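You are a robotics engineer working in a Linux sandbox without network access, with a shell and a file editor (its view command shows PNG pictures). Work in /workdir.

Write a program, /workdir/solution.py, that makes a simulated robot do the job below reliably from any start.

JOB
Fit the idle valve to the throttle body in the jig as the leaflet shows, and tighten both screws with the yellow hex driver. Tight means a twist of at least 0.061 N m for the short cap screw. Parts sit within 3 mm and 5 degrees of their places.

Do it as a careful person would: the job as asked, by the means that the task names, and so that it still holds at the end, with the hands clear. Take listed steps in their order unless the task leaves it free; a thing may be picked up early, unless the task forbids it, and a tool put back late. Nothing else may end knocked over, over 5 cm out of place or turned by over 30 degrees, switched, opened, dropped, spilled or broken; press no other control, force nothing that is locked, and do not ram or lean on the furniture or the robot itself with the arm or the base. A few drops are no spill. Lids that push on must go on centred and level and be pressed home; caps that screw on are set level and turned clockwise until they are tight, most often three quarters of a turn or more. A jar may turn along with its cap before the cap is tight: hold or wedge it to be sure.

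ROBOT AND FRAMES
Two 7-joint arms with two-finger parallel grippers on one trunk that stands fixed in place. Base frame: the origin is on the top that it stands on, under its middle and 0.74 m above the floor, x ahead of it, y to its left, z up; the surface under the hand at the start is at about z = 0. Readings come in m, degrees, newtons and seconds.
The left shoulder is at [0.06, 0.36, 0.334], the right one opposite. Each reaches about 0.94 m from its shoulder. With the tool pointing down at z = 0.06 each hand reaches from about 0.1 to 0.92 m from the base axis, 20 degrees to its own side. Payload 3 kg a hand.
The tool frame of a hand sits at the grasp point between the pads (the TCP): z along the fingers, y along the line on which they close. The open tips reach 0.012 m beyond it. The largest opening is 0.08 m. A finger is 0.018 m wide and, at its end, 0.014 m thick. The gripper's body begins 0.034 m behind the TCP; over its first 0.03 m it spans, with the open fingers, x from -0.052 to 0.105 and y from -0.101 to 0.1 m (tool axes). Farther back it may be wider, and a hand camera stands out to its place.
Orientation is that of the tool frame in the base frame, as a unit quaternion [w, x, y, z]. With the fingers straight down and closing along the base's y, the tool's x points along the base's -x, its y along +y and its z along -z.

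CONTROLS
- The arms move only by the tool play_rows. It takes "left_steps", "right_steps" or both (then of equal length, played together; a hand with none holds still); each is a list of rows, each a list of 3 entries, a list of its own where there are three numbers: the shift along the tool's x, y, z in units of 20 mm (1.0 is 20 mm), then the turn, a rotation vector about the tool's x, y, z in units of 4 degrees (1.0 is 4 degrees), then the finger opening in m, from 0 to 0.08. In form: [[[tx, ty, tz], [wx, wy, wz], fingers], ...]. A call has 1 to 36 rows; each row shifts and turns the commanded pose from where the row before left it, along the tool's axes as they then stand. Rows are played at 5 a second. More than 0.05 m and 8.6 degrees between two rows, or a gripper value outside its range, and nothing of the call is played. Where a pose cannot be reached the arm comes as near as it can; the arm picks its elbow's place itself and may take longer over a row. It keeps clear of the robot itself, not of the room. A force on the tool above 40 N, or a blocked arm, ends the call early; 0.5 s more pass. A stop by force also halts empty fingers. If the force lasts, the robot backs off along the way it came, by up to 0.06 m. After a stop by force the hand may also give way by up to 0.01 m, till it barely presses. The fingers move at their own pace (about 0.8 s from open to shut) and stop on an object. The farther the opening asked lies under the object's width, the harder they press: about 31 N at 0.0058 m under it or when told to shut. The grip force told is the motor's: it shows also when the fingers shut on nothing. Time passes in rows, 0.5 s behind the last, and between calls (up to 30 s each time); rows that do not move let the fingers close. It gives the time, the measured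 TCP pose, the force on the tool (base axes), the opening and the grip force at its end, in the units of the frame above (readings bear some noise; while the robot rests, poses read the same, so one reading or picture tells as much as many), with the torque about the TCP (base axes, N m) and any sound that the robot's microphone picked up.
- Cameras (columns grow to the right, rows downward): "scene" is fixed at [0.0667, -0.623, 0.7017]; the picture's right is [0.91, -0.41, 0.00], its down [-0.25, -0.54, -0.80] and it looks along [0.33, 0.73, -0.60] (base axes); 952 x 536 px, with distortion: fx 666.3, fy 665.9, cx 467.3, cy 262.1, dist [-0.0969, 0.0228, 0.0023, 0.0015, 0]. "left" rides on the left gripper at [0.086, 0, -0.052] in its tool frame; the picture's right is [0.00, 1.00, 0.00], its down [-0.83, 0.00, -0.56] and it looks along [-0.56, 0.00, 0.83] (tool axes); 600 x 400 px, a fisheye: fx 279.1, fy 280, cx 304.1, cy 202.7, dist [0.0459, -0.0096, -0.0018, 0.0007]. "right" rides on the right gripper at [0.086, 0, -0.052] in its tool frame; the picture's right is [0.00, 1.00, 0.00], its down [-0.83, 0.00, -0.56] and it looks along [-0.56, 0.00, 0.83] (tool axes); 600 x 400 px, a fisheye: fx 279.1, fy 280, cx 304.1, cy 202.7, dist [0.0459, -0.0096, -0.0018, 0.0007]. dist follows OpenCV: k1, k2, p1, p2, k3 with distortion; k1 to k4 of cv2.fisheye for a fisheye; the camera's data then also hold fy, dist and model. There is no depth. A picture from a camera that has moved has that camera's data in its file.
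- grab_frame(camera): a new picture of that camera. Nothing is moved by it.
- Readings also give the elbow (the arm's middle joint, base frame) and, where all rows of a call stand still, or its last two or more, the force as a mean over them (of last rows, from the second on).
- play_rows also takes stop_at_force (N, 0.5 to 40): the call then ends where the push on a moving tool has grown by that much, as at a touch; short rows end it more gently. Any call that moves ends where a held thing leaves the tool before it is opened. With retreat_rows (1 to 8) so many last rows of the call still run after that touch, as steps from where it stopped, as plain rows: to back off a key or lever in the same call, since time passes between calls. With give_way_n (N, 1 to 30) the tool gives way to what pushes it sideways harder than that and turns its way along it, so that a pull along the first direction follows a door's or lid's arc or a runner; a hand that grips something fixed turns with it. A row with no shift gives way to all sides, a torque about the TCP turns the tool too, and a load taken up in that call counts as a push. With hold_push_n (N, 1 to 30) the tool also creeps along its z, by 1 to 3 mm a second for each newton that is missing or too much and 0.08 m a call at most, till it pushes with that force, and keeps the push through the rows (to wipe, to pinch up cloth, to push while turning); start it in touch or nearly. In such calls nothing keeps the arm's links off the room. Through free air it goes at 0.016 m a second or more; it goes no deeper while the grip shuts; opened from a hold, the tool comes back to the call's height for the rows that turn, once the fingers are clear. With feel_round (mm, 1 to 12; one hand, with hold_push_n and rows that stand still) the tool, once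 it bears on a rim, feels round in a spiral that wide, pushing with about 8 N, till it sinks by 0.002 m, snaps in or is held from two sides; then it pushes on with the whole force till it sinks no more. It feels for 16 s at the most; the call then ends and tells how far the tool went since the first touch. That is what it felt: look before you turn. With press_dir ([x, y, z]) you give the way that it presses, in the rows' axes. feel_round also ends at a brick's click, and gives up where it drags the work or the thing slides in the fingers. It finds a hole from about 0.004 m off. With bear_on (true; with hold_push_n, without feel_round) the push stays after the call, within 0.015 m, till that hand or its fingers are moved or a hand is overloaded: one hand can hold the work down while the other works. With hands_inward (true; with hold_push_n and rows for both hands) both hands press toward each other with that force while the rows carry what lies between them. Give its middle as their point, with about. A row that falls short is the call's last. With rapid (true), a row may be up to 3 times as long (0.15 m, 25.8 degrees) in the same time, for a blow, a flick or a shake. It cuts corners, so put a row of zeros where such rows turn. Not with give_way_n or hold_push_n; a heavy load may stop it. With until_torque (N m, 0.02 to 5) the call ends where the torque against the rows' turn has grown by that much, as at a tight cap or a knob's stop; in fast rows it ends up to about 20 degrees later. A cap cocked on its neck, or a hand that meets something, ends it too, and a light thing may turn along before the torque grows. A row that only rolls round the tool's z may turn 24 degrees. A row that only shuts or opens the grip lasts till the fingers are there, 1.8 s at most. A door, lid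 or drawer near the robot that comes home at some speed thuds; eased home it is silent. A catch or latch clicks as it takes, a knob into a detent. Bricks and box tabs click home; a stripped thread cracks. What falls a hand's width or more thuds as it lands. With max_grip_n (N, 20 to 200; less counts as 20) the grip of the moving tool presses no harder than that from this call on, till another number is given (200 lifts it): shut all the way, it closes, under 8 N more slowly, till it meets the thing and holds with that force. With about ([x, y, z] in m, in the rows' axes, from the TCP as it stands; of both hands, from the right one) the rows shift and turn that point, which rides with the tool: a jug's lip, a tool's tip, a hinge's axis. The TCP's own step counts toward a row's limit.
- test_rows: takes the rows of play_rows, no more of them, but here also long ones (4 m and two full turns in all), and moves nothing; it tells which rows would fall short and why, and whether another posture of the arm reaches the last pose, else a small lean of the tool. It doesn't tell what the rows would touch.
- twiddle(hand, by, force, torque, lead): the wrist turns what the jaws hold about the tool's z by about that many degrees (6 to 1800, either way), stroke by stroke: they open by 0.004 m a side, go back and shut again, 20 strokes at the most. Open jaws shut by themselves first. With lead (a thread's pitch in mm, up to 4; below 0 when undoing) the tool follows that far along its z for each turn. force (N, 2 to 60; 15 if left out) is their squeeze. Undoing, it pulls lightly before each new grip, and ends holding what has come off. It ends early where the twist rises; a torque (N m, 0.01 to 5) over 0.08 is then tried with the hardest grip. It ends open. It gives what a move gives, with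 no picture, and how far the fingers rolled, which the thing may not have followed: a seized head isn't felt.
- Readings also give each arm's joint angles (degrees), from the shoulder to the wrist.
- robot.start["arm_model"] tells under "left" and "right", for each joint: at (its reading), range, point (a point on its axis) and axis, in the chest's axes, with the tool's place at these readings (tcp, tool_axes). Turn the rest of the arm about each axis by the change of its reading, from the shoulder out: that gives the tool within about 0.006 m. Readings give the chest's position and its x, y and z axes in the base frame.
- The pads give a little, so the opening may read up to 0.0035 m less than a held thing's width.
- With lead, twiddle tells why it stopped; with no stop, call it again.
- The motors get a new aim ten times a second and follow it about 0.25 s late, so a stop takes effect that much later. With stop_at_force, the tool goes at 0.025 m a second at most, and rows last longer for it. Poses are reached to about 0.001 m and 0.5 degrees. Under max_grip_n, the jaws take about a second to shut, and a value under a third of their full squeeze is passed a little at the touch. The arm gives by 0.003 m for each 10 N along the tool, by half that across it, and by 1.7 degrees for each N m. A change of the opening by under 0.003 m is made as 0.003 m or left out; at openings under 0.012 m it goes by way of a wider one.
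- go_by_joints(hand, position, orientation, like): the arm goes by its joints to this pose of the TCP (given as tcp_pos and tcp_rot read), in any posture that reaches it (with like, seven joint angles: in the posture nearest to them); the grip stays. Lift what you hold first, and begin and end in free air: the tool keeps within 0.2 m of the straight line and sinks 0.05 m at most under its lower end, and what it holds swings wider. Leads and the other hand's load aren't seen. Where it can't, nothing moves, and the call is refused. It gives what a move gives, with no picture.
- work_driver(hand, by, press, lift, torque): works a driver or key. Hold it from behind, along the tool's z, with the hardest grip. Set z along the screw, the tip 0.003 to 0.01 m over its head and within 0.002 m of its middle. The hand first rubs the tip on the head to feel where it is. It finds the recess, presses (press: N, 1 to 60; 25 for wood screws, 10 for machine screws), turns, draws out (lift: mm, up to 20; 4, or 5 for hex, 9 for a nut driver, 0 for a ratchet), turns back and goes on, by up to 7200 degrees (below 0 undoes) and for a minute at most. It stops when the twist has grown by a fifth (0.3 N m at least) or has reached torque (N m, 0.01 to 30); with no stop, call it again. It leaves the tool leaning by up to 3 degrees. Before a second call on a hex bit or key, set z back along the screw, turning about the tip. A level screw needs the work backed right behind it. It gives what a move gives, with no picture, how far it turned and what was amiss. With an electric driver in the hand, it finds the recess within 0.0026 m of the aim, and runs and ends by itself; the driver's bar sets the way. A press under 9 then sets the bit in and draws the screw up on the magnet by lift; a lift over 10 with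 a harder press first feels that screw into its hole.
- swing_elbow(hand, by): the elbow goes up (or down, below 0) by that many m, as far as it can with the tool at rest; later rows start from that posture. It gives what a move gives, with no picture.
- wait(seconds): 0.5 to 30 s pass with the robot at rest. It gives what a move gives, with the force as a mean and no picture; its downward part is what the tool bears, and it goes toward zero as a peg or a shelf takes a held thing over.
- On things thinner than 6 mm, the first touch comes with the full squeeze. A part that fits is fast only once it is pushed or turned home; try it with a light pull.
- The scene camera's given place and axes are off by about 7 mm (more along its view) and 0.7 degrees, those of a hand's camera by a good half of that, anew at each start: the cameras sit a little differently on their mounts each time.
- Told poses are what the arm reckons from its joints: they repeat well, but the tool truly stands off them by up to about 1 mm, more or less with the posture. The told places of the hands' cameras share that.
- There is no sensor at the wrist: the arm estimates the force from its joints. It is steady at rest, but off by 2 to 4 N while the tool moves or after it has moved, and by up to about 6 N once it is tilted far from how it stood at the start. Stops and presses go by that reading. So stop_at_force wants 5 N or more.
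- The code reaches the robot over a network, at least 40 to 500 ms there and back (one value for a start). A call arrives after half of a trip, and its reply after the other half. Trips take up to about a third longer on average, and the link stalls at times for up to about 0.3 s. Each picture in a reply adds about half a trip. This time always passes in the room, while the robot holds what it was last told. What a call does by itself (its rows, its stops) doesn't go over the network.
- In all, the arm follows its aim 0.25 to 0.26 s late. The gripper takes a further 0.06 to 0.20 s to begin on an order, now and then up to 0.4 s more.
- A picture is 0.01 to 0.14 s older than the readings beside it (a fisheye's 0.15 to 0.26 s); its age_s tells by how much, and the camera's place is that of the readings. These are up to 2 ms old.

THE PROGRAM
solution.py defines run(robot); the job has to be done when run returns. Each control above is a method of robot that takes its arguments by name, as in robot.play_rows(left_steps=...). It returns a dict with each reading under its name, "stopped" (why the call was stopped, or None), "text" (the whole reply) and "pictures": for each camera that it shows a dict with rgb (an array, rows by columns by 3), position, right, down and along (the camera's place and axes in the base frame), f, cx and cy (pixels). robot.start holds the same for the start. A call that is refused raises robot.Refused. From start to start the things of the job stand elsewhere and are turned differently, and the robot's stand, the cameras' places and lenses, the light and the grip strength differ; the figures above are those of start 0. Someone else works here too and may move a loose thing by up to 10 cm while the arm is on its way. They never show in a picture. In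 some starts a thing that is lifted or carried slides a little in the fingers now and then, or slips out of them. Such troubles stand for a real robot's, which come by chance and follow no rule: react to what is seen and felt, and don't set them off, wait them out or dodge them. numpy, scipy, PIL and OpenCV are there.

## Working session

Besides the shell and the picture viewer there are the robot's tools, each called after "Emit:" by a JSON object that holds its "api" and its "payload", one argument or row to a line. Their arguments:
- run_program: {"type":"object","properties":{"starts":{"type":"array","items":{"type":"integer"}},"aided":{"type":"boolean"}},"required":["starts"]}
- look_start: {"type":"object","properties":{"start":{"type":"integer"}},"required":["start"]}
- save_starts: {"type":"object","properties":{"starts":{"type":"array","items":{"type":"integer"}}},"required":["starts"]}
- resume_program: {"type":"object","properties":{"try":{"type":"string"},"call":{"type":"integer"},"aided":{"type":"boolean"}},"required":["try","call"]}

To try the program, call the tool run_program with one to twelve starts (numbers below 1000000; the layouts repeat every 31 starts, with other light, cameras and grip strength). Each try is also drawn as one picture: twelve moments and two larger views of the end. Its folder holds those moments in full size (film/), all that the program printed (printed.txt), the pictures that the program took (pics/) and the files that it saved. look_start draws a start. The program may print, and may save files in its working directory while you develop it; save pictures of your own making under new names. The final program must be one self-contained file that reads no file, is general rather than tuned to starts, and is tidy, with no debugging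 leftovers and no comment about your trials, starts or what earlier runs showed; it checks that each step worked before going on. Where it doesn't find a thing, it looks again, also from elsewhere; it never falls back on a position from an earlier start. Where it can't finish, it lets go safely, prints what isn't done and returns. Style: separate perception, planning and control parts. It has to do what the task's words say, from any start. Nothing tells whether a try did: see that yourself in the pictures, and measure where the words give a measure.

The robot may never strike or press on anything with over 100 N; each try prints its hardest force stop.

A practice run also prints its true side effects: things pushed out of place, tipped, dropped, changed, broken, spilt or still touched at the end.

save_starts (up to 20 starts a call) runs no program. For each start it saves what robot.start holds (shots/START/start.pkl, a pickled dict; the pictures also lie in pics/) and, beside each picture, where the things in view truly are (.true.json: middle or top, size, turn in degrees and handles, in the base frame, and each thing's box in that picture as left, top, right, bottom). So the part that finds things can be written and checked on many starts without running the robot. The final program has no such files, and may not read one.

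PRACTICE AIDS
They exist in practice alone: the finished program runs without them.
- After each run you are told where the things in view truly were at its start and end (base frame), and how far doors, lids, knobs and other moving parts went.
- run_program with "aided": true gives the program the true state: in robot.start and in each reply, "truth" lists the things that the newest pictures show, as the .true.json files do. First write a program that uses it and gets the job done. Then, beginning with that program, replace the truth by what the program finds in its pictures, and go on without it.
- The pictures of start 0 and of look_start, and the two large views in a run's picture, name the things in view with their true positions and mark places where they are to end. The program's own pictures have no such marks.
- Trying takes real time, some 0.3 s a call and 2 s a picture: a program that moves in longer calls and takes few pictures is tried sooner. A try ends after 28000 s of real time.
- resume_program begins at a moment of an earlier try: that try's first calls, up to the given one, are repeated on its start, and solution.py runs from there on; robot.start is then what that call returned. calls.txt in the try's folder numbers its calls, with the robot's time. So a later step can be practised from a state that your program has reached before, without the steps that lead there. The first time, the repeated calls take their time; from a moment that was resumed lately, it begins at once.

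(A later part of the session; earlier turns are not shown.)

View /workdir/runs/061_start80/film.png

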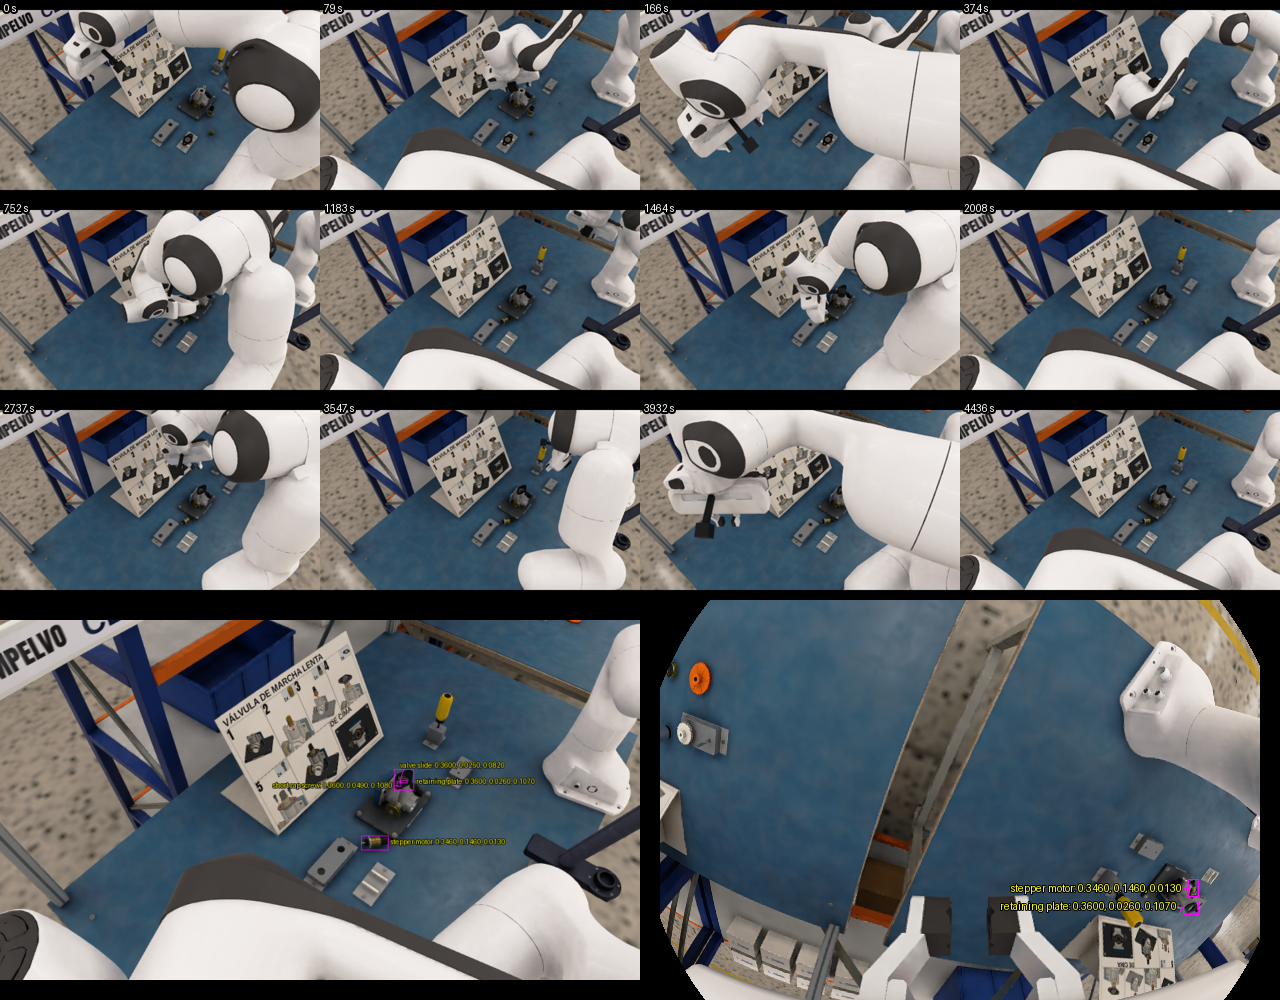

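```bash
cd /workdir; ls; ls runs | tail -15; wc -l src/*; cmp solution.py w/final_061.py && echo same
```

```text
build.sh
pics
runs
shots
solution.py
src
start0
w
059_start68
059_start69
060_start35
061_start70
061_start72
061_start73
061_start74
061_start75
061_start79
061_start80
061_start81
061_start82
061_start84
061_start85
061_start87
   307 src/a_geometry.py
   131 src/b_models.py
   461 src/c_perception.py
   590 src/d_planning.py
   270 src/e_control.py
   787 src/f_job.py
  2546 total
same
```

```bash
cd /workdir; cat src/f_job.py
```

```text
# ======================================================================================
# The job: finding the parts
# ======================================================================================

def around(point, radius):
    """A point and four more round it: what a picture of something there has to show."""
    return point + np.array([0 * X, X, -X, Y, -Y]) * radius


def bearing(point, toward):
    return np.degrees(np.arctan2(*(toward - point)[1::-1]))


class Scout:
    """Takes the hands' cameras to where they see things, and enters in the scene what they show."""

    COUNTS = ((PLATE, 1), (MOTOR, 1), (SLIDE, 1), (SCREW, 2))
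    CONVINCING = {"slide": 0.33, "motor": 0.25, "plate": 0.3, "screw": 0.19, "driver": 0.25}
    SEATED = 0.27

    def __init__(self, crew):
        self.crew, self.scene, self.planner = crew, crew.scene, crew.planner
        self.mounts = {side: np.eye(4) for side in SIDES}
        self.gains = {}
        self.surveys = 0
        self.misses = 0         # searches running that have found nothing
        self.mirages = []       # leads that a close look or a grip did not bear out
        self.backdrop = None    # what the watching camera saw before the held part came into its view

    def snap(self, arm):
        screens = [fingers(round(arm.gap, 3)).at(arm.pose), *self.crew.trunk,
                   *self.planner.bulk(replace(self.crew.other(arm.side).hand, load=None))]
        picture = self.crew.link.picture(arm.side)
        if arm.side not in self.gains:
            self.gains[arm.side] = white_balance(picture["rgb"])
        return View(picture, arm.side, self.mounts[arm.side], self.gains[arm.side], screens)

    def look(self, points, distance, slant, bearings=(), arms=None):
        """A list with one view of the points, or with none if no arm gets a sight of them."""
        target, choices = points.mean(0), []
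        screens = [thing for thing in self.scene.solid if thing.name == "jig" or thing.distance(points, 1).min() > MM]
        for arm in arms or self.crew.nearest(target):
            if all(choice.cost > 5 for choice in choices):
                choices += filter(None, [self.planner.viewpoint(
                    arm.hand, points, *eyes_round(target, distance, slant, bearings),
                    self.crew.obstacles(arm.side, alone=True), screens + self.crew.trunk)])
        for choice in sorted(choices, key=lambda choice: choice.cost):
            with contextlib.suppress(Setback):
                self.crew.go_alone(choice)
                return [self.snap(self.crew.arms[choice.side])]
        return []

    def look_twice(self, points, distance=0.14, slant=35):
        views = self.look(points, distance, slant) or self.look(points, distance, slant)
        if not views:
            raise Setback("no camera gets a sight of it")
        first = bearing(points.mean(0), views[0].eye)
        return views + self.look(points, distance, slant, (first - 95, first + 95))

    def _overview(self):
        """Views of the whole table from above, each time from other places."""
        views, stray = [], 0.04 * min(self.surveys, 1) * heading(130 * self.surveys)
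        self.surveys += 1
        for arm, ys in zip(self.crew.arms.values(), ((0.25, 0.12, 0.0), (-0.42, -0.3, -0.18))):
            for y, rolls in zip(ys, ((0, 180), (90, -90), (0, 180))):
                eye = np.array([0.27, y, 0.41]) + stray
                poses = np.array([looking(eye, eye * [1, 1, 0] + 0.03 * X, roll) for roll in rolls])
                things = self.crew.obstacles(arm.side, alone=True)
                costs = np.where(self.planner.hand_room(poses, arm.gap, things, fine=False) > 5 * MM, 0, np.inf)
                choice = self.planner.choose(arm.hand, poses[:, None], costs, things)
                if choice:
                    self.crew.go_alone(choice)
                    views.append(self.snap(arm))
        return views

    def _round_the_jig(self):
        top = around(apply(self.scene.bench, 0.107 * Z), 0.022)
        return [view for arm, way in zip(self.crew.arms.values(), (1, -1))
                for distance, slant, toward in ((0.14, 25, 180), (0.14, 40, 90), (0.22, 45, -120), (0.14, 30, 0))
                for view in self.look(top, distance, slant, [toward * way], [arm])]

    def _low_sweep(self, everywhere):
        """Closer views of the jig's base, or of the whole table too."""
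        spots = [(apply(self.scene.bench, 0.075 * heading(way) + 0.02 * Z), [way]) for way in range(0, 360, 90)]
        if everywhere:
            spots += [(spot, [])
                      for spot in grid((0.17, 0.42), self.scene.bench[1, 3] + np.arange(-0.5, 0.6, 0.2), [0.005])
                      if min(thing.distance(spot[None], 1)[0] for thing in self.scene.solid) > 0]
        return [view for spot, ways in spots for view in self.look(around(spot, 0.01), 0.2, 20, ways)]

    def _calibrate(self, views, spans):
        for side, change in calibrate(views, self.scene.fixtures, self.scene.others, spans).items():
            self.mounts[side] = self.mounts[side] @ change

    def find_fixtures(self):
        """Find the jig, the holders and the leaflet, and learn how the cameras sit on their mounts."""
        scene = self.scene
        scene.fixtures, scene.others, scene.unknown = [], [], [UNSEEN]
        self.mounts, self.gains = {side: np.eye(4) for side in SIDES}, {}
        views = self._overview()
        (score, bench), (other_score, leaflet) = (match_footprint(views, [JIG, HOLDERS], [0]),
                                                  match_footprint(views, [LEAFLET], range(-44, 45, 2)))
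        if score < 0.5 or other_score < 0.3:
            raise Setback("the jig or the leaflet was not seen")
        leaflet = LEAFLET.at(leaflet)
        scene.fixtures, scene.others = [JIG.at(bench), HOLDERS.at(bench)], [leaflet]
        self._calibrate(views, (10, 8, 6, 4, 3))
        scene.others.append(DRIVER.at(scene.bench @ STAND))
        scene.unknown = [UNSEEN_PARTS]
        views += self._round_the_jig()
        self._calibrate(views, (16, 14, 12, 10, 8, 6, 5, 4, 3))
        for side in SIDES:
            if agreement([view for view in views if view.side == side], scene.fixtures[0], scene.others) < 0.4:
                raise Setback(f"the {side} camera's pictures do not fit the jig")
        adjust(views, [leaflet], scene.fixtures, [Slack([leaflet], (20, 20, 0), (0, 0, 4))], (8, 5, 3, 2))
        scene.others = [leaflet, DRIVER.at(scene.bench @ STAND)]
        self._take_stock(views)
        scene.unknown = []

    def _trust(self, model, spots):
        """From 0 to 1, how little each spot has proved a mirage of this kind of part."""
        mirages = np.array([thing.middle for thing in self.mirages if thing.name == model.name]).reshape(-1, 3)
        return 0.4 ** (np.linalg.norm((np.atleast_2d(spots)[:, None] - mirages)[..., :2], axis=2) < 0.014).sum(1)

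    def _leads(self, model, count, views):
        """What looks most like a part of this kind, each with its merit, the likeliest first."""
        scene, leads = self.scene, []
        spots, strengths = suspects(model, views, scene.furniture, scene.solid, scene.bench[:2, 3], TABLE_REACH)
        trusts = self._trust(model, spots)
        for k in np.argsort(-strengths * trusts)[:4 * count + 3]:
            score, part = examine(model, spots[k], views, scene.furniture, scene.solid)
            leads.append(((score + 0.15 * strengths[k]) * trusts[k], score * trusts[k], part))
        kept = []
        for _, score, part in sorted(leads, key=lambda lead: -lead[0]):
            if all(np.linalg.norm(part.middle - thing.middle) > 8 * MM
                   for thing in scene.loose + [lead for _, lead in kept]):
                kept.append((score, part))
        return kept

    def _take_stock(self, views):
        """Enter as loose what looks most like the parts that are not yet in their seats. Gives all leads."""
        scene, leads = self.scene, []
        scene.loose = []
        for view in views:
            view.mark_steel(scene.fixtures + scene.others)
        for model, count in ((DRIVER, 1), *self.COUNTS):
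            count -= sum(thing.name == model.name for thing in scene.others + scene.fitted)
            if count > 0:
                found = self._leads(model, count, views)
                scene.loose += [part for score, part in found[:count] if score > 0.4 * self.CONVINCING[model.name]]
                leads += [part for _, part in found]
        return leads

    def find(self, model):
        """A part of this kind that lies about, as seen from close by."""
        leads = [thing for thing in self.scene.loose if self._trust(model, thing.middle) > 0.2]
        for search in (False, True):
            if search:
                print(f"Looking for the {model.name} again.")
                leads = self._take_stock(self._overview() + self._low_sweep(everywhere=self.misses > 1))
            for lead in [thing for thing in leads if thing.name == model.name][:3]:
                part = self._inspect(model, lead)
                if part:
                    self.misses = 0
                    return part
                self.mirages.append(lead)
        self.misses += 1
        raise (Setback if self.misses < 7 else Impasse)(f"the {model.name} was not found")

    def _look_closely(self, part, target, slant):
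        """Two views of a place at which there may be a part, which the hands keep clear of meanwhile."""
        self.scene.forget(part)
        self.scene.loose.append(part)
        try:
            return self.look_twice(around(target, 3 * MM), 0.2 if part.name == "driver" else 0.14, slant)
        finally:
            self.scene.forget(part)

    def _inspect(self, model, lead):
        scene = self.scene
        try:
            views = self._look_closely(lead, lead.middle, 35)
        except Setback:
            return None
        screens = [thing for thing in scene.solid if thing.name != model.name or thing in scene.fitted]
        for view in views:
            view.mark_steel(scene.fixtures + scene.others)
        score, part = identify(model, lead.middle, views, scene.furniture, screens)
        if score < self.CONVINCING[model.name]:
            return None
        scene.forget(part)
        scene.loose.insert(0, part)
        if model is SLIDE:
            part.pose = self._hole_up(part, views, screens)
        return part

    def _hole_up(self, slide, views, screens):
        """The slide's pose with its z toward the end that has the hole."""
        toward = bearing(0 * Z, slide.pose[:3, 2])
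        for way in (toward, toward + 180, toward + 90):
            if abs(hole_seen(slide, views, screens)) < 0.12:
                slant = 60 if abs(slide.pose[2, 2]) < 0.5 else 15
                views = views + self.look(around(slide.middle, 4 * MM), 0.14, slant, [way])
        vote = hole_seen(slide, views, screens)
        if not vote:
            raise Setback("neither end of the slide was seen")
        return slide.pose if vote > 0 else slide.pose @ shift(SLIDE.bounds[1][2] * Z) @ turn(X, 180)

    def last_look(self, arm, part):
        """How far a part lies from where it was thought to be, seen by the hand that is about to take it."""
        views, screens = [self.snap(arm)], [thing for thing in self.scene.solid if thing is not part]
        views[0].mark_steel(self.scene.fixtures)
        if views[0].sees(part.shell(3 * MM), screens).mean() < 0.5:
            return 0 * Z
        steps = np.arange(-3, 3.1, 0.5) * MM
        seen = best_match([part], views, screens, grid(steps, steps, [0]))[0]
        adjust(views, [seen], screens, [Slack([seen], 1.5, 1)], (3, 2))
        if likeness(seen, views, screens)[0] < 0.6 * self.CONVINCING[part.name]:
            self.scene.forget(part)
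            raise Setback(f"the {part.name} is no longer there")
        return (seen.middle - part.middle) * [1, 1, 0]

    def at_seat(self, model, seat):
        """The part as it is in its seat or stuck just over it, or None."""
        scene, part = self.scene, model.at(seat.pose)
        if model is SLIDE:
            views = self.look_twice(around(seat.axis(seat.mouth + MM), 4 * MM), slant=15)
            register(views, scene.fixtures, scene.fitted, scene.others)
            return part if slide_in_bore(part, views) else None
        views = self._look_closely(part, seat.axis(seat.mouth + 8 * MM), 45)
        heights = -seat.sink - MM, seat.mouth - seat.pose[2, 3]
        part, score = find_seated(part, heights, views, scene.fixtures, scene.fitted, scene.others)
        return part if score > self.SEATED else None

    def post_watcher(self, arm, target, poses):
        """Bring the other camera to where it sees the target across the line of sight of the arm's own."""
        watcher, there = self.crew.other(arm.side), arm.holding(shift(target) @ frame(arm.held.pose[:3, :3]))
        eyes, costs = eyes_round(target, 0.14, 66)
        sights = unit(eyes - target)
        own_sight = unit(apply(there, CAMERA[:3, 3]) - target)
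        costs += 4 * (sights @ own_sight) ** 2 + 1.5 * (1 - np.abs(sights @ there[:3, 1]))
        choice = self.planner.viewpoint(watcher.hand, around(target, 4 * MM), eyes, costs,
                                        self.crew.obstacles(watcher.side) + self.planner.sweep(arm.hand, poses),
                                        self.scene.solid + self.planner.sweep(arm.hand, [there]))
        self.backdrop = None
        if choice:
            with contextlib.suppress(Setback):
                self.crew.travel(choice)
                self.crew.link.call("wait", seconds=0.5)
                self.backdrop = self.snap(watcher)

    def gauge(self, arm, doubt=1.2):
        """Measure the held part against the fixtures, and enter how it sits in the hand."""
        scene = self.scene
        views = [self.snap(arm)]
        if self.backdrop:
            views.append(self.snap(self.crew.other(arm.side)))
            views[1].subtract(self.backdrop)
        elif not (views[0].outline(arm.held, [])[0][:, 2] < 0.02).any():
            return
        held, score = find_held(arm.held, arm.pose, views, scene.fixtures, scene.fitted, scene.others, doubt)
        if score > 0.2:
            arm.load = held.at(inverse(arm.pose) @ held.pose)


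# ======================================================================================
# The job: fitting the parts
# ======================================================================================

ATTEMPTS = 20
HOVER = 0.012           # how far over its seat's mouth a held part is measured


def ring(radius, count=6, first=0):
    """Level shifts round a circle."""
    return [radius * MM * heading(first + 360 * k / count) for k in range(count)]


class Fitter:
    """Takes parts from where they lie to their seats."""

    def __init__(self, crew, scout):
        self.crew, self.scout, self.scene, self.planner = crew, scout, crew.scene, crew.planner
        self.picked = None      # the tool's pose at the last pick
< truncated lines 285-468 >
...olding_at(point):
            return arm.holding(frame(seat.pose[:3, :3], point))

        hover = seat.mouth + HOVER
        for doubt, nudges in ((1.2, ring(0, 2)), (1.0, ring(0, 1) + ring(1.1)), (1.0, ring(0, 1) + ring(2.2, 10))):
            arm.feel(holding_at(seat.axis(hover)), force=8, pace=4 * MM)
            self.scout.gauge(arm, doubt)
            release = seat.release(arm.load.pose)[2, 3]
            if self.planner.hand_room([holding_at(seat.axis(release + MM))], arm.gap, self.scene.solid)[0] < 0:
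                raise Setback("it has shifted too far in the fingers")
            arm.move(holding_at(seat.axis(arm.held.pose[2, 3])), pace=2 * MM)
            caught, pressing = seat.mouth + MM, 2 * MM if release < seat.pose[2, 3] + 0.1 * MM else 0
            for nudge in nudges:
                arm.feel(holding_at(seat.axis(caught) + 2 * MM * Z + nudge), force=8, pace=3 * MM)
                arm.feel(raised(arm.aim, release - pressing - arm.held.pose[2, 3]))
                caught = arm.held.pose[2, 3]
                if caught < release + 1.8 * MM:
                    return
                arm.move(raised(arm.aim, 2 * MM))
            arm.rise_to(arm.aim[2, 3] + hover - arm.held.pose[2, 3])
        raise Setback("it did not go in")

    def _way_back(self, arm, attempt):
        """Where a held thing can be put down: the driver in its stand, a part on the table as it was taken.

        Late attempts put the driver on the table too, and the last one holds the hand upright for it.
        """
        tool = self.picked if attempt < 4 else aligned(-Z, self.picked[:3, 3], self.picked[:3, 0])
        taken = arm.load.at(tool @ arm.load.pose)
        if attempt > 2 or taken.name != "driver":
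            return spare_seats(taken, self.planner.chains[arm.side].shoulder, self.scene.bench,
                               self._obstacles(arm, None), tool)
        if taken.pose[2, 2] < 0.9:
            return [self.stand]
        pose = aligned(Z, self.stand.pose[:3, 3], taken.pose[:3, 0])
        return [replace(self.stand, pose=pose, spins=range(1)),
                replace(self.stand, pose=pose, spins=range(-20, 21, 10), cost=9), replace(self.stand, cost=20)]

    def recover(self):
        """Put down what is held, and take both hands out of the way."""
        for arm, attempt in itertools.product(self.crew.arms.values(), range(5)):
            if arm.load:
                try:
                    self.crew.park(self.crew.other(arm.side).side)
                    self.place(arm, *self.choose_seat(arm, self._way_back(arm, attempt)))
                except Setback as setback:
                    print(f"Setback in putting it down: {setback}")
        self.crew.park_both()
        if any(arm.load for arm in self.crew.arms.values()):
            raise Impasse("what is held could not be put down")


# ======================================================================================
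# The job: tightening the screws
# ======================================================================================

class Tightener:
    """Turns a screw with the held driver, stroke by stroke, until it is tight.

    The tool points straight down. Its yaw counts clockwise from where the wrist is wound right back.
    """

    STROKE = 240            # degrees: four flats of the hexagon, so that the key fits again after it
    PLAY = 4                # degrees between the key and the recess
    RECESS = 3 * MM
    LAST_YAW = 312          # the wrist's end stop is a little farther on
    STOP_TORQUE, PROOF_TORQUE = 0.3, 0.25

    def __init__(self, fitter, arm, screw):
        self.fitter, self.scout, self.arm, self.screw = fitter, fitter.scout, arm, screw
        self.head = self.seat_on(screw).pose[:3, 3]     # the middle of its top
        self.bias = 0 * X       # by how much the arm's reckoning is off at this place
        self.wound = None       # the tool's axes at no yaw
        self.nudge, self.yaw = 0 * X, 0     # with which the key last went in
        self.torque = 0.0       # that the screw was last found to bear

    @staticmethod
    def seat_on(screw):
        top = apply(screw.pose, SCREW.bounds[1][2] * Z)
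        return Seat(shift(top), top[2])

    @property
    def depth(self):
        """How far the key's tip is below the top of the head."""
        return self.head[2] - self.arm.held.pose[2, 3]

    @property
    def turned(self):
        """The yaw of the tool's aim."""
        across, along = self.arm.aim[:3, 0] @ self.wound[:, 1::-1]
        return (np.degrees(np.arctan2(across, along)) + 10) % 360 - 10

    def _over_head(self, height, yaw, nudge=0 * X):
        place = self.head + height * Z + nudge - self.bias
        return frame(self.wound, place) @ turn(Z, yaw) @ shift(-self.arm.load.pose[:3, 3])

    def _lifted(self, height):
        """The aim, raised so that the key's tip is at least that far over the head."""
        tip = (self.arm.aim @ self.arm.load.pose)[2, 3]
        return raised(self.arm.aim, max(0, self.head[2] + height - tip))

    def _offset_load(self, vector):
        self.arm.load = self.arm.load.at(inverse(self.arm.pose) @ shift(vector) @ self.arm.held.pose)

    def _gauge(self, doubt=1.2):
        self._offset_load(self.bias)
        self.scout.gauge(self.arm, doubt)
        self._offset_load(-self.bias)
        if angle(self.arm.load.pose[:3, 2], -Z) > 3.5 or self.arm.load.pose[2, 3] > (WORKING_GRIP.span[1] + 4) * MM:
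            raise Setback("the driver has shifted in the fingers")

    def _line_up(self):
        """Wind the wrist back, and measure the key's tip at two opposite yaws."""
        arm, chain = self.arm, self.fitter.planner.chains[self.arm.side]
        clockwise = np.sign(chain.axes[6] @ chain.tool[:3, 2])
        slack = np.degrees(np.abs(arm.hand.posture[6] - (chain.low if clockwise > 0 else chain.high)[6]))
        self.wound = (aligned(-Z, 0 * Z, arm.aim[:3, 0]) @ turn(Z, -slack))[:3, :3]
        arm.roll(180 - slack)
        turns = [self._over_head(height, yaw) for height in (0.045, -0.01) for yaw in range(0, 360, 45)]
        self.scout.post_watcher(arm, self.head + HOVER * Z, turns)
        arm.feel(self._over_head(HOVER, 180), force=8, pace=4 * MM)
        self._gauge()
        tip = arm.load.pose[:3, 3]
        arm.roll(-180)
        self._gauge()
        self.bias = arm.pose[:3, :3] @ (arm.load.pose[:3, 3] - tip) / 2 * [1, 1, 0]
        self._offset_load(-self.bias)

    def _feel_head(self):
        """Find the head's height by a touch on its rim."""
        outward = 2.6 * MM * unit((self.head - self.fitter.scene.bench[:3, 3]) * [1, 1, 0])
        self.arm.move(self._lifted(4 * MM), self._over_head(4 * MM, self.yaw, outward), pace=3 * MM)
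        if self.arm.feel(raised(self.arm.aim, -11 * MM), force=5) < MM:
            raise Setback("the key did not meet the head")
        self.head[2] -= self.depth

    def _enter(self):
        """Dab the key on the head, a little turned or shifted each time, until it sinks into the recess."""
        for count, nudge in enumerate([self.nudge] + ring(0, 1) + ring(0.9) + ring(0, 1) + ring(1.8, 10)):
            if count in (1, 8):
                self.arm.move(self._lifted(HOVER), pace=4 * MM)
                self._gauge(doubt=1.0)
                self._feel_head()
            for turned in (0, 0, 10, -10, 20, -20, 30)[count > 0:]:
                yaw = (self.yaw + turned + 5 * (count % 2)) % 60
                above = self._over_head(3 * MM, yaw, nudge)
                self.arm.move(self._lifted(3 * MM), above, raised(above, -5.3 * MM), pace=2 * MM)
                if self.depth > 1.2 * MM:
                    self.nudge, self.yaw = 0.7 * nudge, yaw
                    return
        raise Setback("the key found no recess")

    def _proves_tight(self):
        """Turn on a little and ease off, in turns. The torque reading drifts, so it has to follow twice running."""
        proofs = 0
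        for _ in range(min(8, int((self.LAST_YAW - self.turned) / 5))):
            self.arm.roll(9)
            loaded = self.arm.twisting
            self.arm.roll(-4)
            self.torque = loaded - self.arm.twisting
            proofs = proofs + 1 if self.torque >= self.PROOF_TORQUE else 0
            if proofs == 2:
                return True
        return False

    def _stroke(self):
        """Turn the screw by one stroke, and wind back. Tells whether it has come tight instead."""
        arm = self.arm
        stopped = arm.roll(self.STROKE + self.PLAY, hold_push_n=5, until_torque=self.STOP_TORQUE)
        if self.depth > self.RECESS + 2.5 * MM and arm.held.pose[2, 3] < PLATE_TOP + 1.5 * MM:
            raise Setback("the key went down beside the head")
        self.head[2] -= self.depth - self.RECESS * (self.depth > 0.6 * self.RECESS)
        if stopped and self._proves_tight():
            return True
        self.yaw = (self.turned - self.PLAY) % 60
        arm.move(self._lifted(4 * MM) @ turn(Z, -3), pace=3 * MM)
        arm.roll(self.yaw - self.turned)
        return False

    def tighten(self):
        _, way = self.fitter.choose_seat(self.arm, [self.seat_on(self.screw)])
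        self.fitter.crew.go_alone(way)
        try:
            self._line_up()
            self._feel_head()
            for _ in range(24):
                self._enter()
                if self._stroke():
                    break
            else:
                raise Setback("the screw turns without coming tight")
            if self.head[2] > PLATE_TOP + HEAD_HEIGHT + 2 * MM:
                raise Setback("the screw has stuck with its head above the plate")
            print(f"A screw is tight: it bears {self.torque:.2f} N m.")
        finally:
            self.screw.pose = raised(self.screw.pose, self.head[2] - self.seat_on(self.screw).mouth)
            self.arm.rise_to(way.poses[0][2, 3])


# ======================================================================================
# The job: its steps
# ======================================================================================

class Job:
    STEPS = ["finding the jig", "fitting the slide", "fitting the motor", "fitting the plate", "putting in the screws",
             "tightening the screws", "putting the driver back", "checking the screws"]

    def __init__(self, robot):
        self.scene = Scene()
        self.crew = Crew(Link(robot), self.scene)
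        self.scout = Scout(self.crew)
        self.fitter = Fitter(self.crew, self.scout)
        self.posts = [-POST_Y, POST_Y]      # whose screws are not yet tight

    def _over_bore(self, height, aside=0):
        return self.scene.bench @ shift(np.array([0, aside, height]) * MM)

    def find_jig(self):
        for _ in range(4):
            try:
                self.crew.park_both()
                self.scout.find_fixtures()
                self.fitter.stand = Seat(self.scene.bench @ STAND, STAND_TOP, spins=range(0, 360, 60))
                self.fitter.used.append(self.fitter.stand)
                return
            except Setback as setback:
                print(f"Setback with the jig: {setback}")
        raise Impasse("the jig was not found")

    def fit_slide(self):
        self.fitter.install(SLIDE, Seat(self._over_bore(70), BOSS_TOP * MM, brim=BOSS_TOP * MM))

    def fit_motor(self):
        self.fitter.install(MOTOR, Seat(self._over_bore(BOSS_TOP - 14.2), BOSS_TOP * MM))

    def fit_plate(self):
        pose = self._over_bore(POST_TOP) @ turn(Z, 90)
        self.fitter.install(PLATE, Seat(pose, (BOSS_TOP + 45.6) * MM, spins=range(0, 360, 180)))

    def _screw_seat(self, post):
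        plate = self.scene.seated("plate", self.scene.bench[:3, 3])
        return Seat(self._over_bore(97.5, post), PLATE_TOP, PLATE_TOP, entry=plate, sink=5 * MM)

    def put_in_screws(self):
        """The plate and the screws lie loose as yet, so all of them are looked at again after each try."""
        for _ in range(2 * ATTEMPTS):
            if self.fitter.advance(SCREW, [self._screw_seat(post) for post in self.posts]):
                return
            self.fit_plate()
        raise Impasse("the screws could not be put in")

    def _next_screw(self):
        return self.scene.seated("screw", self._over_bore(POST_TOP, self.posts[0])[:3, 3])

    def _take_driver(self):
        self.fitter.install(DRIVER, self.fitter.stand)
        driver = self.scene.seated("driver", self.fitter.stand.pose[:3, 3])
        plan = self.fitter.plan(driver, [WORKING_GRIP], [Tightener.seat_on(self._next_screw())])
        if not plan:
            raise Setback("no hand gets at the driver")
        return self.fitter.pick(driver, plan)

    def tighten_screws(self):
        for _ in range(ATTEMPTS):
            try:
                arm = self._take_driver()
                while self.posts:
                    Tightener(self.fitter, arm, self._next_screw()).tighten()
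                    self.posts.pop(0)
                return
            except Setback as setback:
                print(f"Setback with the driver: {setback}")
                self.put_driver_back()
                self.fit_plate()
                self.put_in_screws()
        raise Impasse("a screw could not be tightened")

    def put_driver_back(self):
        self.fitter.recover()
        self.fitter.install(DRIVER, self.fitter.stand)

    def _seen_down(self, post):
        for _ in range(2):
            with contextlib.suppress(Setback):
                screw = self.scout.at_seat(SCREW, self._screw_seat(post))
                if screw:
                    self.scene.enter(screw)
                    gap = Tightener.seat_on(screw).mouth - HEAD_HEIGHT - PLATE_TOP
                    if gap < 2 * MM:
                        print(f"A screw's head is seen on the plate, to within {abs(gap) / MM:.1f} mm.")
                        return True
        return False

    def check_screws(self):
        """Look whether both heads are down on the plate, and go over a screw whose head is not."""
        for rounds_left in (2, 1, 0):
            self.posts = [post for post in (-POST_Y, POST_Y) if not self._seen_down(post)]
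            if not self.posts:
                return
            if rounds_left:
                self.put_in_screws()
                self.tighten_screws()
                self.put_driver_back()
        raise Impasse("a screw was not seen to be down")

    def run(self):
        actions = [self.find_jig, self.fit_slide, self.fit_motor, self.fit_plate, self.put_in_screws,
                   self.tighten_screws, self.put_driver_back, self.check_screws]
        for count, action in enumerate(actions):
            try:
                action()
            except Impasse as impasse:
                print(f"Giving up: {impasse}. Not done: {', '.join(self.STEPS[count:])}.")
                break
            print(f"Done: {self.STEPS[count]}.")
        self.crew.park_both()


def run(robot):
    Job(robot).run()
```

```bash
cd /workdir; sed -n 278,475p src/f_job.py
```

```text
class Fitter:
    """Takes parts from where they lie to their seats."""

    def __init__(self, crew, scout):
        self.crew, self.scout, self.scene, self.planner = crew, scout, crew.scene, crew.planner
        self.picked = None      # the tool's pose at the last pick
        self.stand = None       # the driver's seat
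        self.used = []          # the seats in which there may be a part

    def install(self, model, seat):
        """See to it that a seat holds a part of this kind."""
        if not any(self.advance(model, [seat]) for _ in range(ATTEMPTS)):
            raise Impasse(f"the {model.name} could not be put in its seat")

    def advance(self, model, seats):
        """Tell whether each of the seats is seen to hold its part. If not, take a part toward one of the others."""
        try:
            empty, stuck = self._review(model, seats)
            if not empty:
                return True
            part = stuck or self.scout.find(model)
            plan = self.plan(part, NECKS[model.name], empty)
            if not plan or self.planner.chains[plan.pick.side].failed(plan.pick.posture) > 1.5:
                plan = self._plan_to_free(part) or plan
            if not plan:
                self._drag(part)
                return False
            arm = self.pick(part, plan)
            if model is DRIVER and plan.seats is empty:
                self._show(arm)
            self.place(arm, *self.choose_seat(arm, plan.seats))
        except Setback as setback:
            print(f"Setback with the {model.name}: {setback}")
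            self.recover()
        return False

    def _review(self, model, seats):
        """The seats that do not hold their part, and a part that is stuck at one of them, if there is one."""
        empty, stuck = [], None
        for seat in seats:
            part = any(apart(seat.pose, used.pose) < MM for used in self.used) and self.scout.at_seat(model, seat)
            if part and seat.holds(part):
                self.scene.enter(seat.home(part))
                continue
            empty.append(seat)
            if part:
                print(f"The {model.name} is not home in its seat.")
                self.scene.loose.insert(0, part)
                stuck = part
        return empty, stuck

    def _obstacles(self, arm, part):
        return [thing for thing in self.crew.obstacles(arm.side, alone=True) if thing is not part]

    def plan(self, part, necks, seats):
        line = apply(part.pose, np.outer(np.linspace(0, part.bounds[1][2], 5), Z))
        floors = set(floor_under(line, self.scene.furniture))
        if part.corners[:, 2].min() > max(floors) + 2 * MM:
            floors.add(part.corners[:, 2].min())
        plans = [self.planner.transfer(arm.hand, part, necks, floors, seats, self._obstacles(arm, part))
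                 for arm in self.crew.arms.values()]
        return min(filter(None, plans), key=lambda plan: plan.cost, default=None)

    def _plan_to_free(self, part):
        """A plan that lays a part on the open table, because it cannot be fitted from the way it rests; or None."""
        arms, plan = self.crew.nearest(part.middle), None
        things = self._obstacles(arms[0], part)
        if part.pose[2, 2] < -0.9 and part.name in OVERTURNING:
            lying = spare_seats(part.at(part.pose @ turn(Y, 60)), self.planner.chains[arms[0].side].shoulder,
                                self.scene.bench, things, spins=range(0, 360, 180))
            plan = self.plan(part, OVERTURNING[part.name], lying)
        if not plan:
            picks = self.planner.rough_picks(part, floor_under(part.middle[None], self.scene.furniture)[0], things)
            plans = [self.planner.rescue(arm.hand, part, picks, self.scene.bench, self._obstacles(arm, part))
                     for arm in arms]
            plan = min(filter(None, plans), key=lambda plan: plan.cost, default=None)
        if plan:
            print(f"Moving the {part.name} to the open table first.")
        return plan

    def _drag(self, part):
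        """Draw a part that the fingers cannot get round out of its corner with their tips."""
        ways = [self.planner.dragging(arm.hand, part, self._obstacles(arm, part)) for arm in self.crew.arms.values()]
        way = min(filter(None, ways), key=lambda way: way.cost, default=None)
        if not way or part.middle[2] > BOSS_TOP * MM / 2:
            self.scene.forget(part)
            raise Setback("no hand gets at it")
        print(f"Drawing the {part.name} out of its corner.")
        arm, (above, touch, end) = self.crew.arms[way.side], way.poses
        arm.grip(0)
        self.crew.go_alone(way)
        pull = shift(end[:3, 3] - touch[:3, 3])
        try:
            arm.feel(raised(touch, 0.012), force=8, pace=4 * MM)
            arm.feel(raised(touch, -4 * MM))
            arm.wipe(pull @ arm.aim, force=5)
            part.pose = pull @ part.pose
        finally:
            arm.rise_to(above[2, 3])
            arm.grip(0.03)

    def pick(self, part, plan):
        arm, (above, end) = self.crew.arms[plan.pick.side], plan.pick.poses
        arm.grip(plan.opening)
        self.crew.go_alone(plan.pick)
        try:
            arm.feel(backed(end, plan.way, KNEE), force=10, pace=5 * MM)
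            end = shift(0.7 * self.scout.last_look(arm, part)) @ end
            self._grasp(arm, part, plan, end)
        except Setback:
            self.planner.chains[arm.side].distrust(plan.pick.posture)
            arm.load = None
            arm.grip(plan.opening)
            raise
        finally:
            knee = backed(end, plan.way, KNEE)
            if arm.aim[2, 3] < knee[2, 3] - 3 * MM:
                arm.move(knee, pace=8 * MM)
            arm.rise_to(above[2, 3])
        if arm.gap < plan.widths[0] - MM:
            raise Setback("it has shifted in the fingers")
        return arm

    def _grasp(self, arm, part, plan, end):
        arm.move(backed(end, plan.way, KNEE - 5 * MM))
        if (arm.feel(backed(end, plan.way, 0.012), force=8, pace=4 * MM) > 5 * MM
                or arm.feel(end, force=8, pace=2 * MM) > 1.8 * MM):
            raise Setback("the fingers met something on their way down")
        self._centre(arm, plan.aside)
        arm.grip(0)
        if arm.gap < 2 * MM:
            self.scout.mirages.append(part)
        if not plan.widths[0] < arm.gap < plan.widths[1]:
            raise Setback(f"the fingers closed to {arm.gap / MM:.1f} mm")
        self.picked, arm.load = end, part.at(plan.grip)
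        self.scene.forget(part)
        arm.move(backed(end, plan.way, 0.015), pace=5 * MM)

    @staticmethod
    def _centre(arm, aside):
        """Push a part to the middle between the fingers, bit by bit. A closing finger would send it rolling."""
        end, step = arm.aim, SHOVE - 1.5 * MM
        for _ in range(int(abs(aside) / step)):
            arm.feel(shoved(end, aside), force=8)
            arm.move(end, pace=2 * MM)
            arm.grip(max(arm.opening - 2 * step, 0.013))

    def choose_seat(self, arm, seats):
        placing = self.planner.placing(arm.hand, arm.load.pose, arm.gap + MM, seats, self._obstacles(arm, None))
        if not placing:
            raise Setback("the hand does not get to the seat")
        return placing

    def _show(self, arm):
        """Measure the held driver beside the jig. At its stand the other camera may get no sight of it."""
        spots = [self.scene.bench @ shift(0.07 * heading(way) + 0.11 * Z) for way in (90, 180, 270)]
        seat, way = self.choose_seat(arm, [Seat(spot, spot[2, 3]) for spot in spots])
        self.crew.go_alone(way)
        self.scout.post_watcher(arm, seat.pose[:3, 3], way.poses)
        arm.feel(way.poses[1], force=8, pace=4 * MM)
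        self.scout.gauge(arm, 1.0)
        arm.rise_to(way.poses[0][2, 3])

    def place(self, arm, seat, way):
        self.crew.go_alone(way)
        try:
            if seat.guided:
                self.used.append(seat)
                self.scout.post_watcher(arm, seat.axis(seat.mouth + HOVER), way.poses)
                self._insert(arm, seat)
            elif arm.feel(raised(way.poses[1], 0.015), pace=5 * MM) < 2 * MM:
                arm.feel(way.poses[1])
            if not seat.guided:
                self.scene.loose.insert(0, arm.load.at(way.poses[1] @ arm.load.pose))
            on_edge = arm.load.name == "plate" and arm.gap < 8 * MM
            arm.load = None
            arm.grip(min(max(arm.gap + MM + RELEASE, 0.014), WIDE_OPEN))
            if on_edge:
                arm.feel(arm.aim @ shift(0.014 * Y), pace=2 * MM)      # to tip it over
            arm.move(raised(arm.aim, 0.015), pace=4 * MM)
        except Setback:
            if arm.load:
                self.planner.chains[arm.side].distrust(way.posture)
            raise
        finally:
            arm.rise_to(way.poses[0][2, 3])

    def _insert(self, arm, seat):
        """Line the held part up by sight and lower it by touch; where it catches, lift it and try just beside."""
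        def holding_at(point):
            return arm.holding(frame(seat.pose[:3, :3], point))

        hover = seat.mouth + HOVER
        for doubt, nudges in ((1.2, ring(0, 2)), (1.0, ring(0, 1) + ring(1.1)), (1.0, ring(0, 1) + ring(2.2, 10))):
            arm.feel(holding_at(seat.axis(hover)), force=8, pace=4 * MM)
            self.scout.gauge(arm, doubt)
            release = seat.release(arm.load.pose)[2, 3]
```

```bash
cd /workdir; cat src/e_control.py
```

```text
# ======================================================================================
# Control
# ======================================================================================

class Setback(Exception):
    """A step did not go as planned. It may be tried again."""


class Refusal(Setback):
    """A move could not be made, and the arm is where it was."""


class Bump(Setback):
    """A move was stopped on its way."""


class Impasse(Exception):
    """A step cannot be done, and trying it again will not help."""


class Link:
    """The line to the robot. It keeps the newest readings."""

    def __init__(self, robot):
        self.robot, self.readings = robot, robot.start

    def call(self, control, **arguments):
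        try:
            self.readings = getattr(self.robot, control)(**arguments)
        except self.robot.Refused as refusal:
            raise Refusal(f"{control} was refused: {refusal}") from refusal
        return self.readings["stopped"] or ""

    def picture(self, camera):
        return self.robot.grab_frame(camera=camera)["pictures"][camera]


class Arm:
    """Moves one arm. Small steps vanish in the readings' noise, so it keeps the commanded pose itself."""

    ROWS_PER_CALL = 36

    def __init__(self, link, side):
        self.link, self.side = link, side
        self.aim = self.pose
        self.opening = min(self.gap, WIDE_OPEN)
        self.load = None

    def _reading(self, name):
        return np.array(self.link.readings[f"{self.side}_{name}"])

    @property
    def pose(self):
        return frame(Rotation.from_quat(np.roll(self._reading("tcp_rot"), -1)).as_matrix(), self._reading("tcp_pos"))

    @property
    def gap(self):
        return float(self._reading("finger_gap"))

    @property
    def twisting(self):
        """The torque that resists a clockwise turn about the tool's z."""
        return -self._reading("wrist_torque") @ self.pose[:3, 2]

    @property
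    def hand(self):
        return Hand(self.side, np.radians(self._reading("joint angles")), self.gap, self.load)

    @property
    def held(self):
        return self.load.at(self.pose @ self.load.pose)

    def holding(self, pose):
        """The tool's pose at which the held part is at pose."""
        return pose @ inverse(self.load.pose)

    def _judge(self, stopped):
        """Raise for the stops that were not asked for."""
        if "left the tool" in stopped:
            self.aim, self.load = self.pose, None
            raise Setback("it slipped out of the fingers")
        if stopped and "asked" not in stopped:
            self.aim = self.pose
            raise Bump(stopped)

    def _go(self, pose, posture):
        stopped = self.link.call("go_by_joints", hand=self.side, position=pose[:3, 3].tolist(),
                                 orientation=np.roll(Rotation.from_matrix(pose[:3, :3]).as_quat(), 1).tolist(),
                                 like=np.degrees(posture).tolist())
        self.aim = pose
        self._judge(stopped)

    def hop(self, pose, posture):
        """Go to a pose by a straight joint move. If something is in the way, go back."""
        start = self.pose, self.hand.posture
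        try:
            self._go(pose, posture)
        except Bump as bump:
            self._go(*start)
            raise Refusal(str(bump)) from bump

    def _row(self, goal):
        """The row that takes the aim to goal, rounded as the robot rounds it."""
        change = difference(self.aim, goal)
        move, spin = np.round(change[:3], 4), np.round(np.degrees(change[3:]), 2)
        self.aim = self.aim @ twist(np.r_[move, np.radians(spin)])
        return [(move / 0.02).tolist(), (spin / 4).tolist(), self.opening]

    def _rows(self, goal, pace):
        start = self.aim
        change = difference(start, goal)
        count = int(max(np.linalg.norm(change[:3]) / pace, np.degrees(np.linalg.norm(change[3:])) / 6)) + 1
        return [self._row(start @ twist(change * k / count)) for k in range(1, count + 1)]

    def _pause(self, rows):
        return [[[0, 0, 0], [0, 0, 0], self.opening]] * rows

    def _play(self, rows, **options):
        for first in range(0, len(rows), self.ROWS_PER_CALL):
            steps = {f"{self.side}_steps": rows[first:first + self.ROWS_PER_CALL]}
            stopped = self.link.call("play_rows", **steps, **options)
            self._judge(stopped)
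            if stopped:
                return True
        return False

    def _check_arrival(self):
        if apart(self.pose, self.aim) > 6 * MM:
            self.aim = self.pose
            raise Setback(f"the {self.side} hand fell short of its aim")

    def move(self, *poses, pace=0.015):
        """Go through the poses in straight lines, by so many metres a row, and come to rest."""
        self._play([row for pose in poses for row in self._rows(pose, pace) + self._pause(1)])
        self._check_arrival()

    def feel(self, goal, force=6, pace=MM):
        """Go slowly toward goal till something is met. Gives the distance that was left."""
        start = self.aim
        way = unit(goal[:3, 3] - start[:3, 3] - 1e-9 * Z)
        if self._play(self._rows(goal, pace) + self._pause(1), stop_at_force=force):
            self.aim = shift(way * (way @ (self.pose[:3, 3] - start[:3, 3]))) @ start
        return way @ (goal[:3, 3] - self.pose[:3, 3])

    def wipe(self, goal, force):
        """Go toward goal while bearing on what is under the fingers."""
        self._play(self._pause(4) + self._rows(goal, 2 * MM), hold_push_n=force)
        self.aim = self.pose

    def grip(self, opening):
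        self.opening = float(opening)
        self._play(self._pause(1))

    def rise_to(self, height):
        if height > self.aim[2, 3]:
            self.move(raised(self.aim, height - self.aim[2, 3]))

    def roll(self, degrees, **options):
        """Turn the tool clockwise about its z, through the held part's lower end. Tells whether a torque ended it."""
        count, point = int(abs(degrees) / 20) + 1, self.load.pose[:3, 3].round(4)
        step = round(degrees / count, 2)
        self.aim = self.aim @ shift(point) @ turn(Z, step * count) @ shift(-point)
        stopped = self._play([[[0, 0, 0], [0, 0, step / 4], self.opening]] * count, about=point.tolist(), **options)
        if options:
            self.aim = self.pose if stopped else raised(self.aim, self.pose[2, 3] - self.aim[2, 3])
        return stopped


class Scene:
    """What is known to be where."""

    def __init__(self):
        self.fixtures = []      # the jig and the holders
        self.others = []        # the leaflet and the driver in its stand
        self.loose = []         # parts as they were last seen lying about, the surest first
        self.fitted = []
        self.unknown = [UNSEEN]

    @property
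    def bench(self):
        return self.fixtures[0].pose

    @property
    def furniture(self):
        """What a part may come to rest on."""
        return self.fixtures + self.others[:1]

    @property
    def solid(self):
        return self.fixtures + self.others + self.fitted + self.loose

    def enter(self, part):
        """Enter a part that is in its seat."""
        self.forget(part)
        (self.others if part.name == "driver" else self.fitted).append(part)

    def seated(self, name, point):
        """The part of this name whose seat is nearest to a point."""
        return min((thing for thing in self.others + self.fitted if thing.name == name),
                   key=lambda thing: np.linalg.norm(thing.middle - point))

    def forget(self, part):
        """Strike out what was thought to be at a part's place."""
        for things in (self.others, self.loose, self.fitted):
            things[:] = [thing for thing in things
                         if thing.name != part.name or np.linalg.norm(thing.middle - part.middle) > 0.012]


class Crew:
    """Both arms, led round all that is known. One works while the other is parked or looks on."""

    def __init__(self, link, scene):
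        self.link, self.scene, self.planner = link, scene, Planner(link.readings)
        self.arms = {side: Arm(link, side) for side in SIDES}
        self.trunk = [MAST] + [chain.pedestal for chain in self.planner.chains.values()]
        self.rests = {side: Choice(side, 0, list(chain.tools(chain.REST)), chain.REST, 0)
                      for side, chain in self.planner.chains.items()}

    def other(self, side):
        return self.arms[SIDES[side == "left"]]

    def parked(self, side):
        return apart(self.arms[side].pose, self.rests[side].poses[0]) < 0.01

    def obstacles(self, side, alone=False):
        """All that an arm has to keep clear of, now or once the other one is parked."""
        other = self.other(side).hand
        if alone:
            other = replace(other, posture=self.rests[other.side].posture)
        room = [TABLE] + [GANTRY.at(jig.pose) for jig in self.scene.fixtures[:1]]
        return room + self.trunk + self.scene.solid + self.scene.unknown + self.planner.bulk(other)

    def nearest(self, point):
        """The arms, the one that is better placed for that point first."""
        return sorted(self.arms.values(), key=lambda arm: 0.12 * self.parked(arm.side)
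                      + np.linalg.norm(point - self.planner.chains[arm.side].shoulder))

    def travel(self, choice):
        """Take an arm to the first of the chosen poses. If the robot refuses a way, another is tried."""
        arm, chain = self.arms[choice.side], self.planner.chains[choice.side]
        for attempt in range(4):
            task = arm.hand, choice.posture, self.obstacles(arm.side), attempt > 0
            route = arm.load and self.planner.route(*task, CARRY_ZONE.at(self.scene.bench)) or self.planner.route(*task)
            if route is None:
                break
            with contextlib.suppress(Refusal):
                for posture in self.planner.hops(arm.hand, route)[:-1]:
                    arm.hop(chain.tools(posture)[0], posture)
                arm.hop(choice.poses[0], choice.posture)
                return
        chain.distrust(choice.posture)
        raise Setback(f"there is no free way for the {arm.side} arm")

    def park(self, side):
        if not self.parked(side):
            self.travel(self.rests[side])

    def park_both(self):
        for side in ("right", "left", "right"):
            with contextlib.suppress(Setback):
                self.park(side)

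    def go_alone(self, choice):
        """Park the other arm, with this one out of its way if need be, and take this one to the chosen pose."""
        try:
            self.park(self.other(choice.side).side)
        except Setback:
            self.park(choice.side)
            self.park(self.other(choice.side).side)
        self.travel(choice)
```

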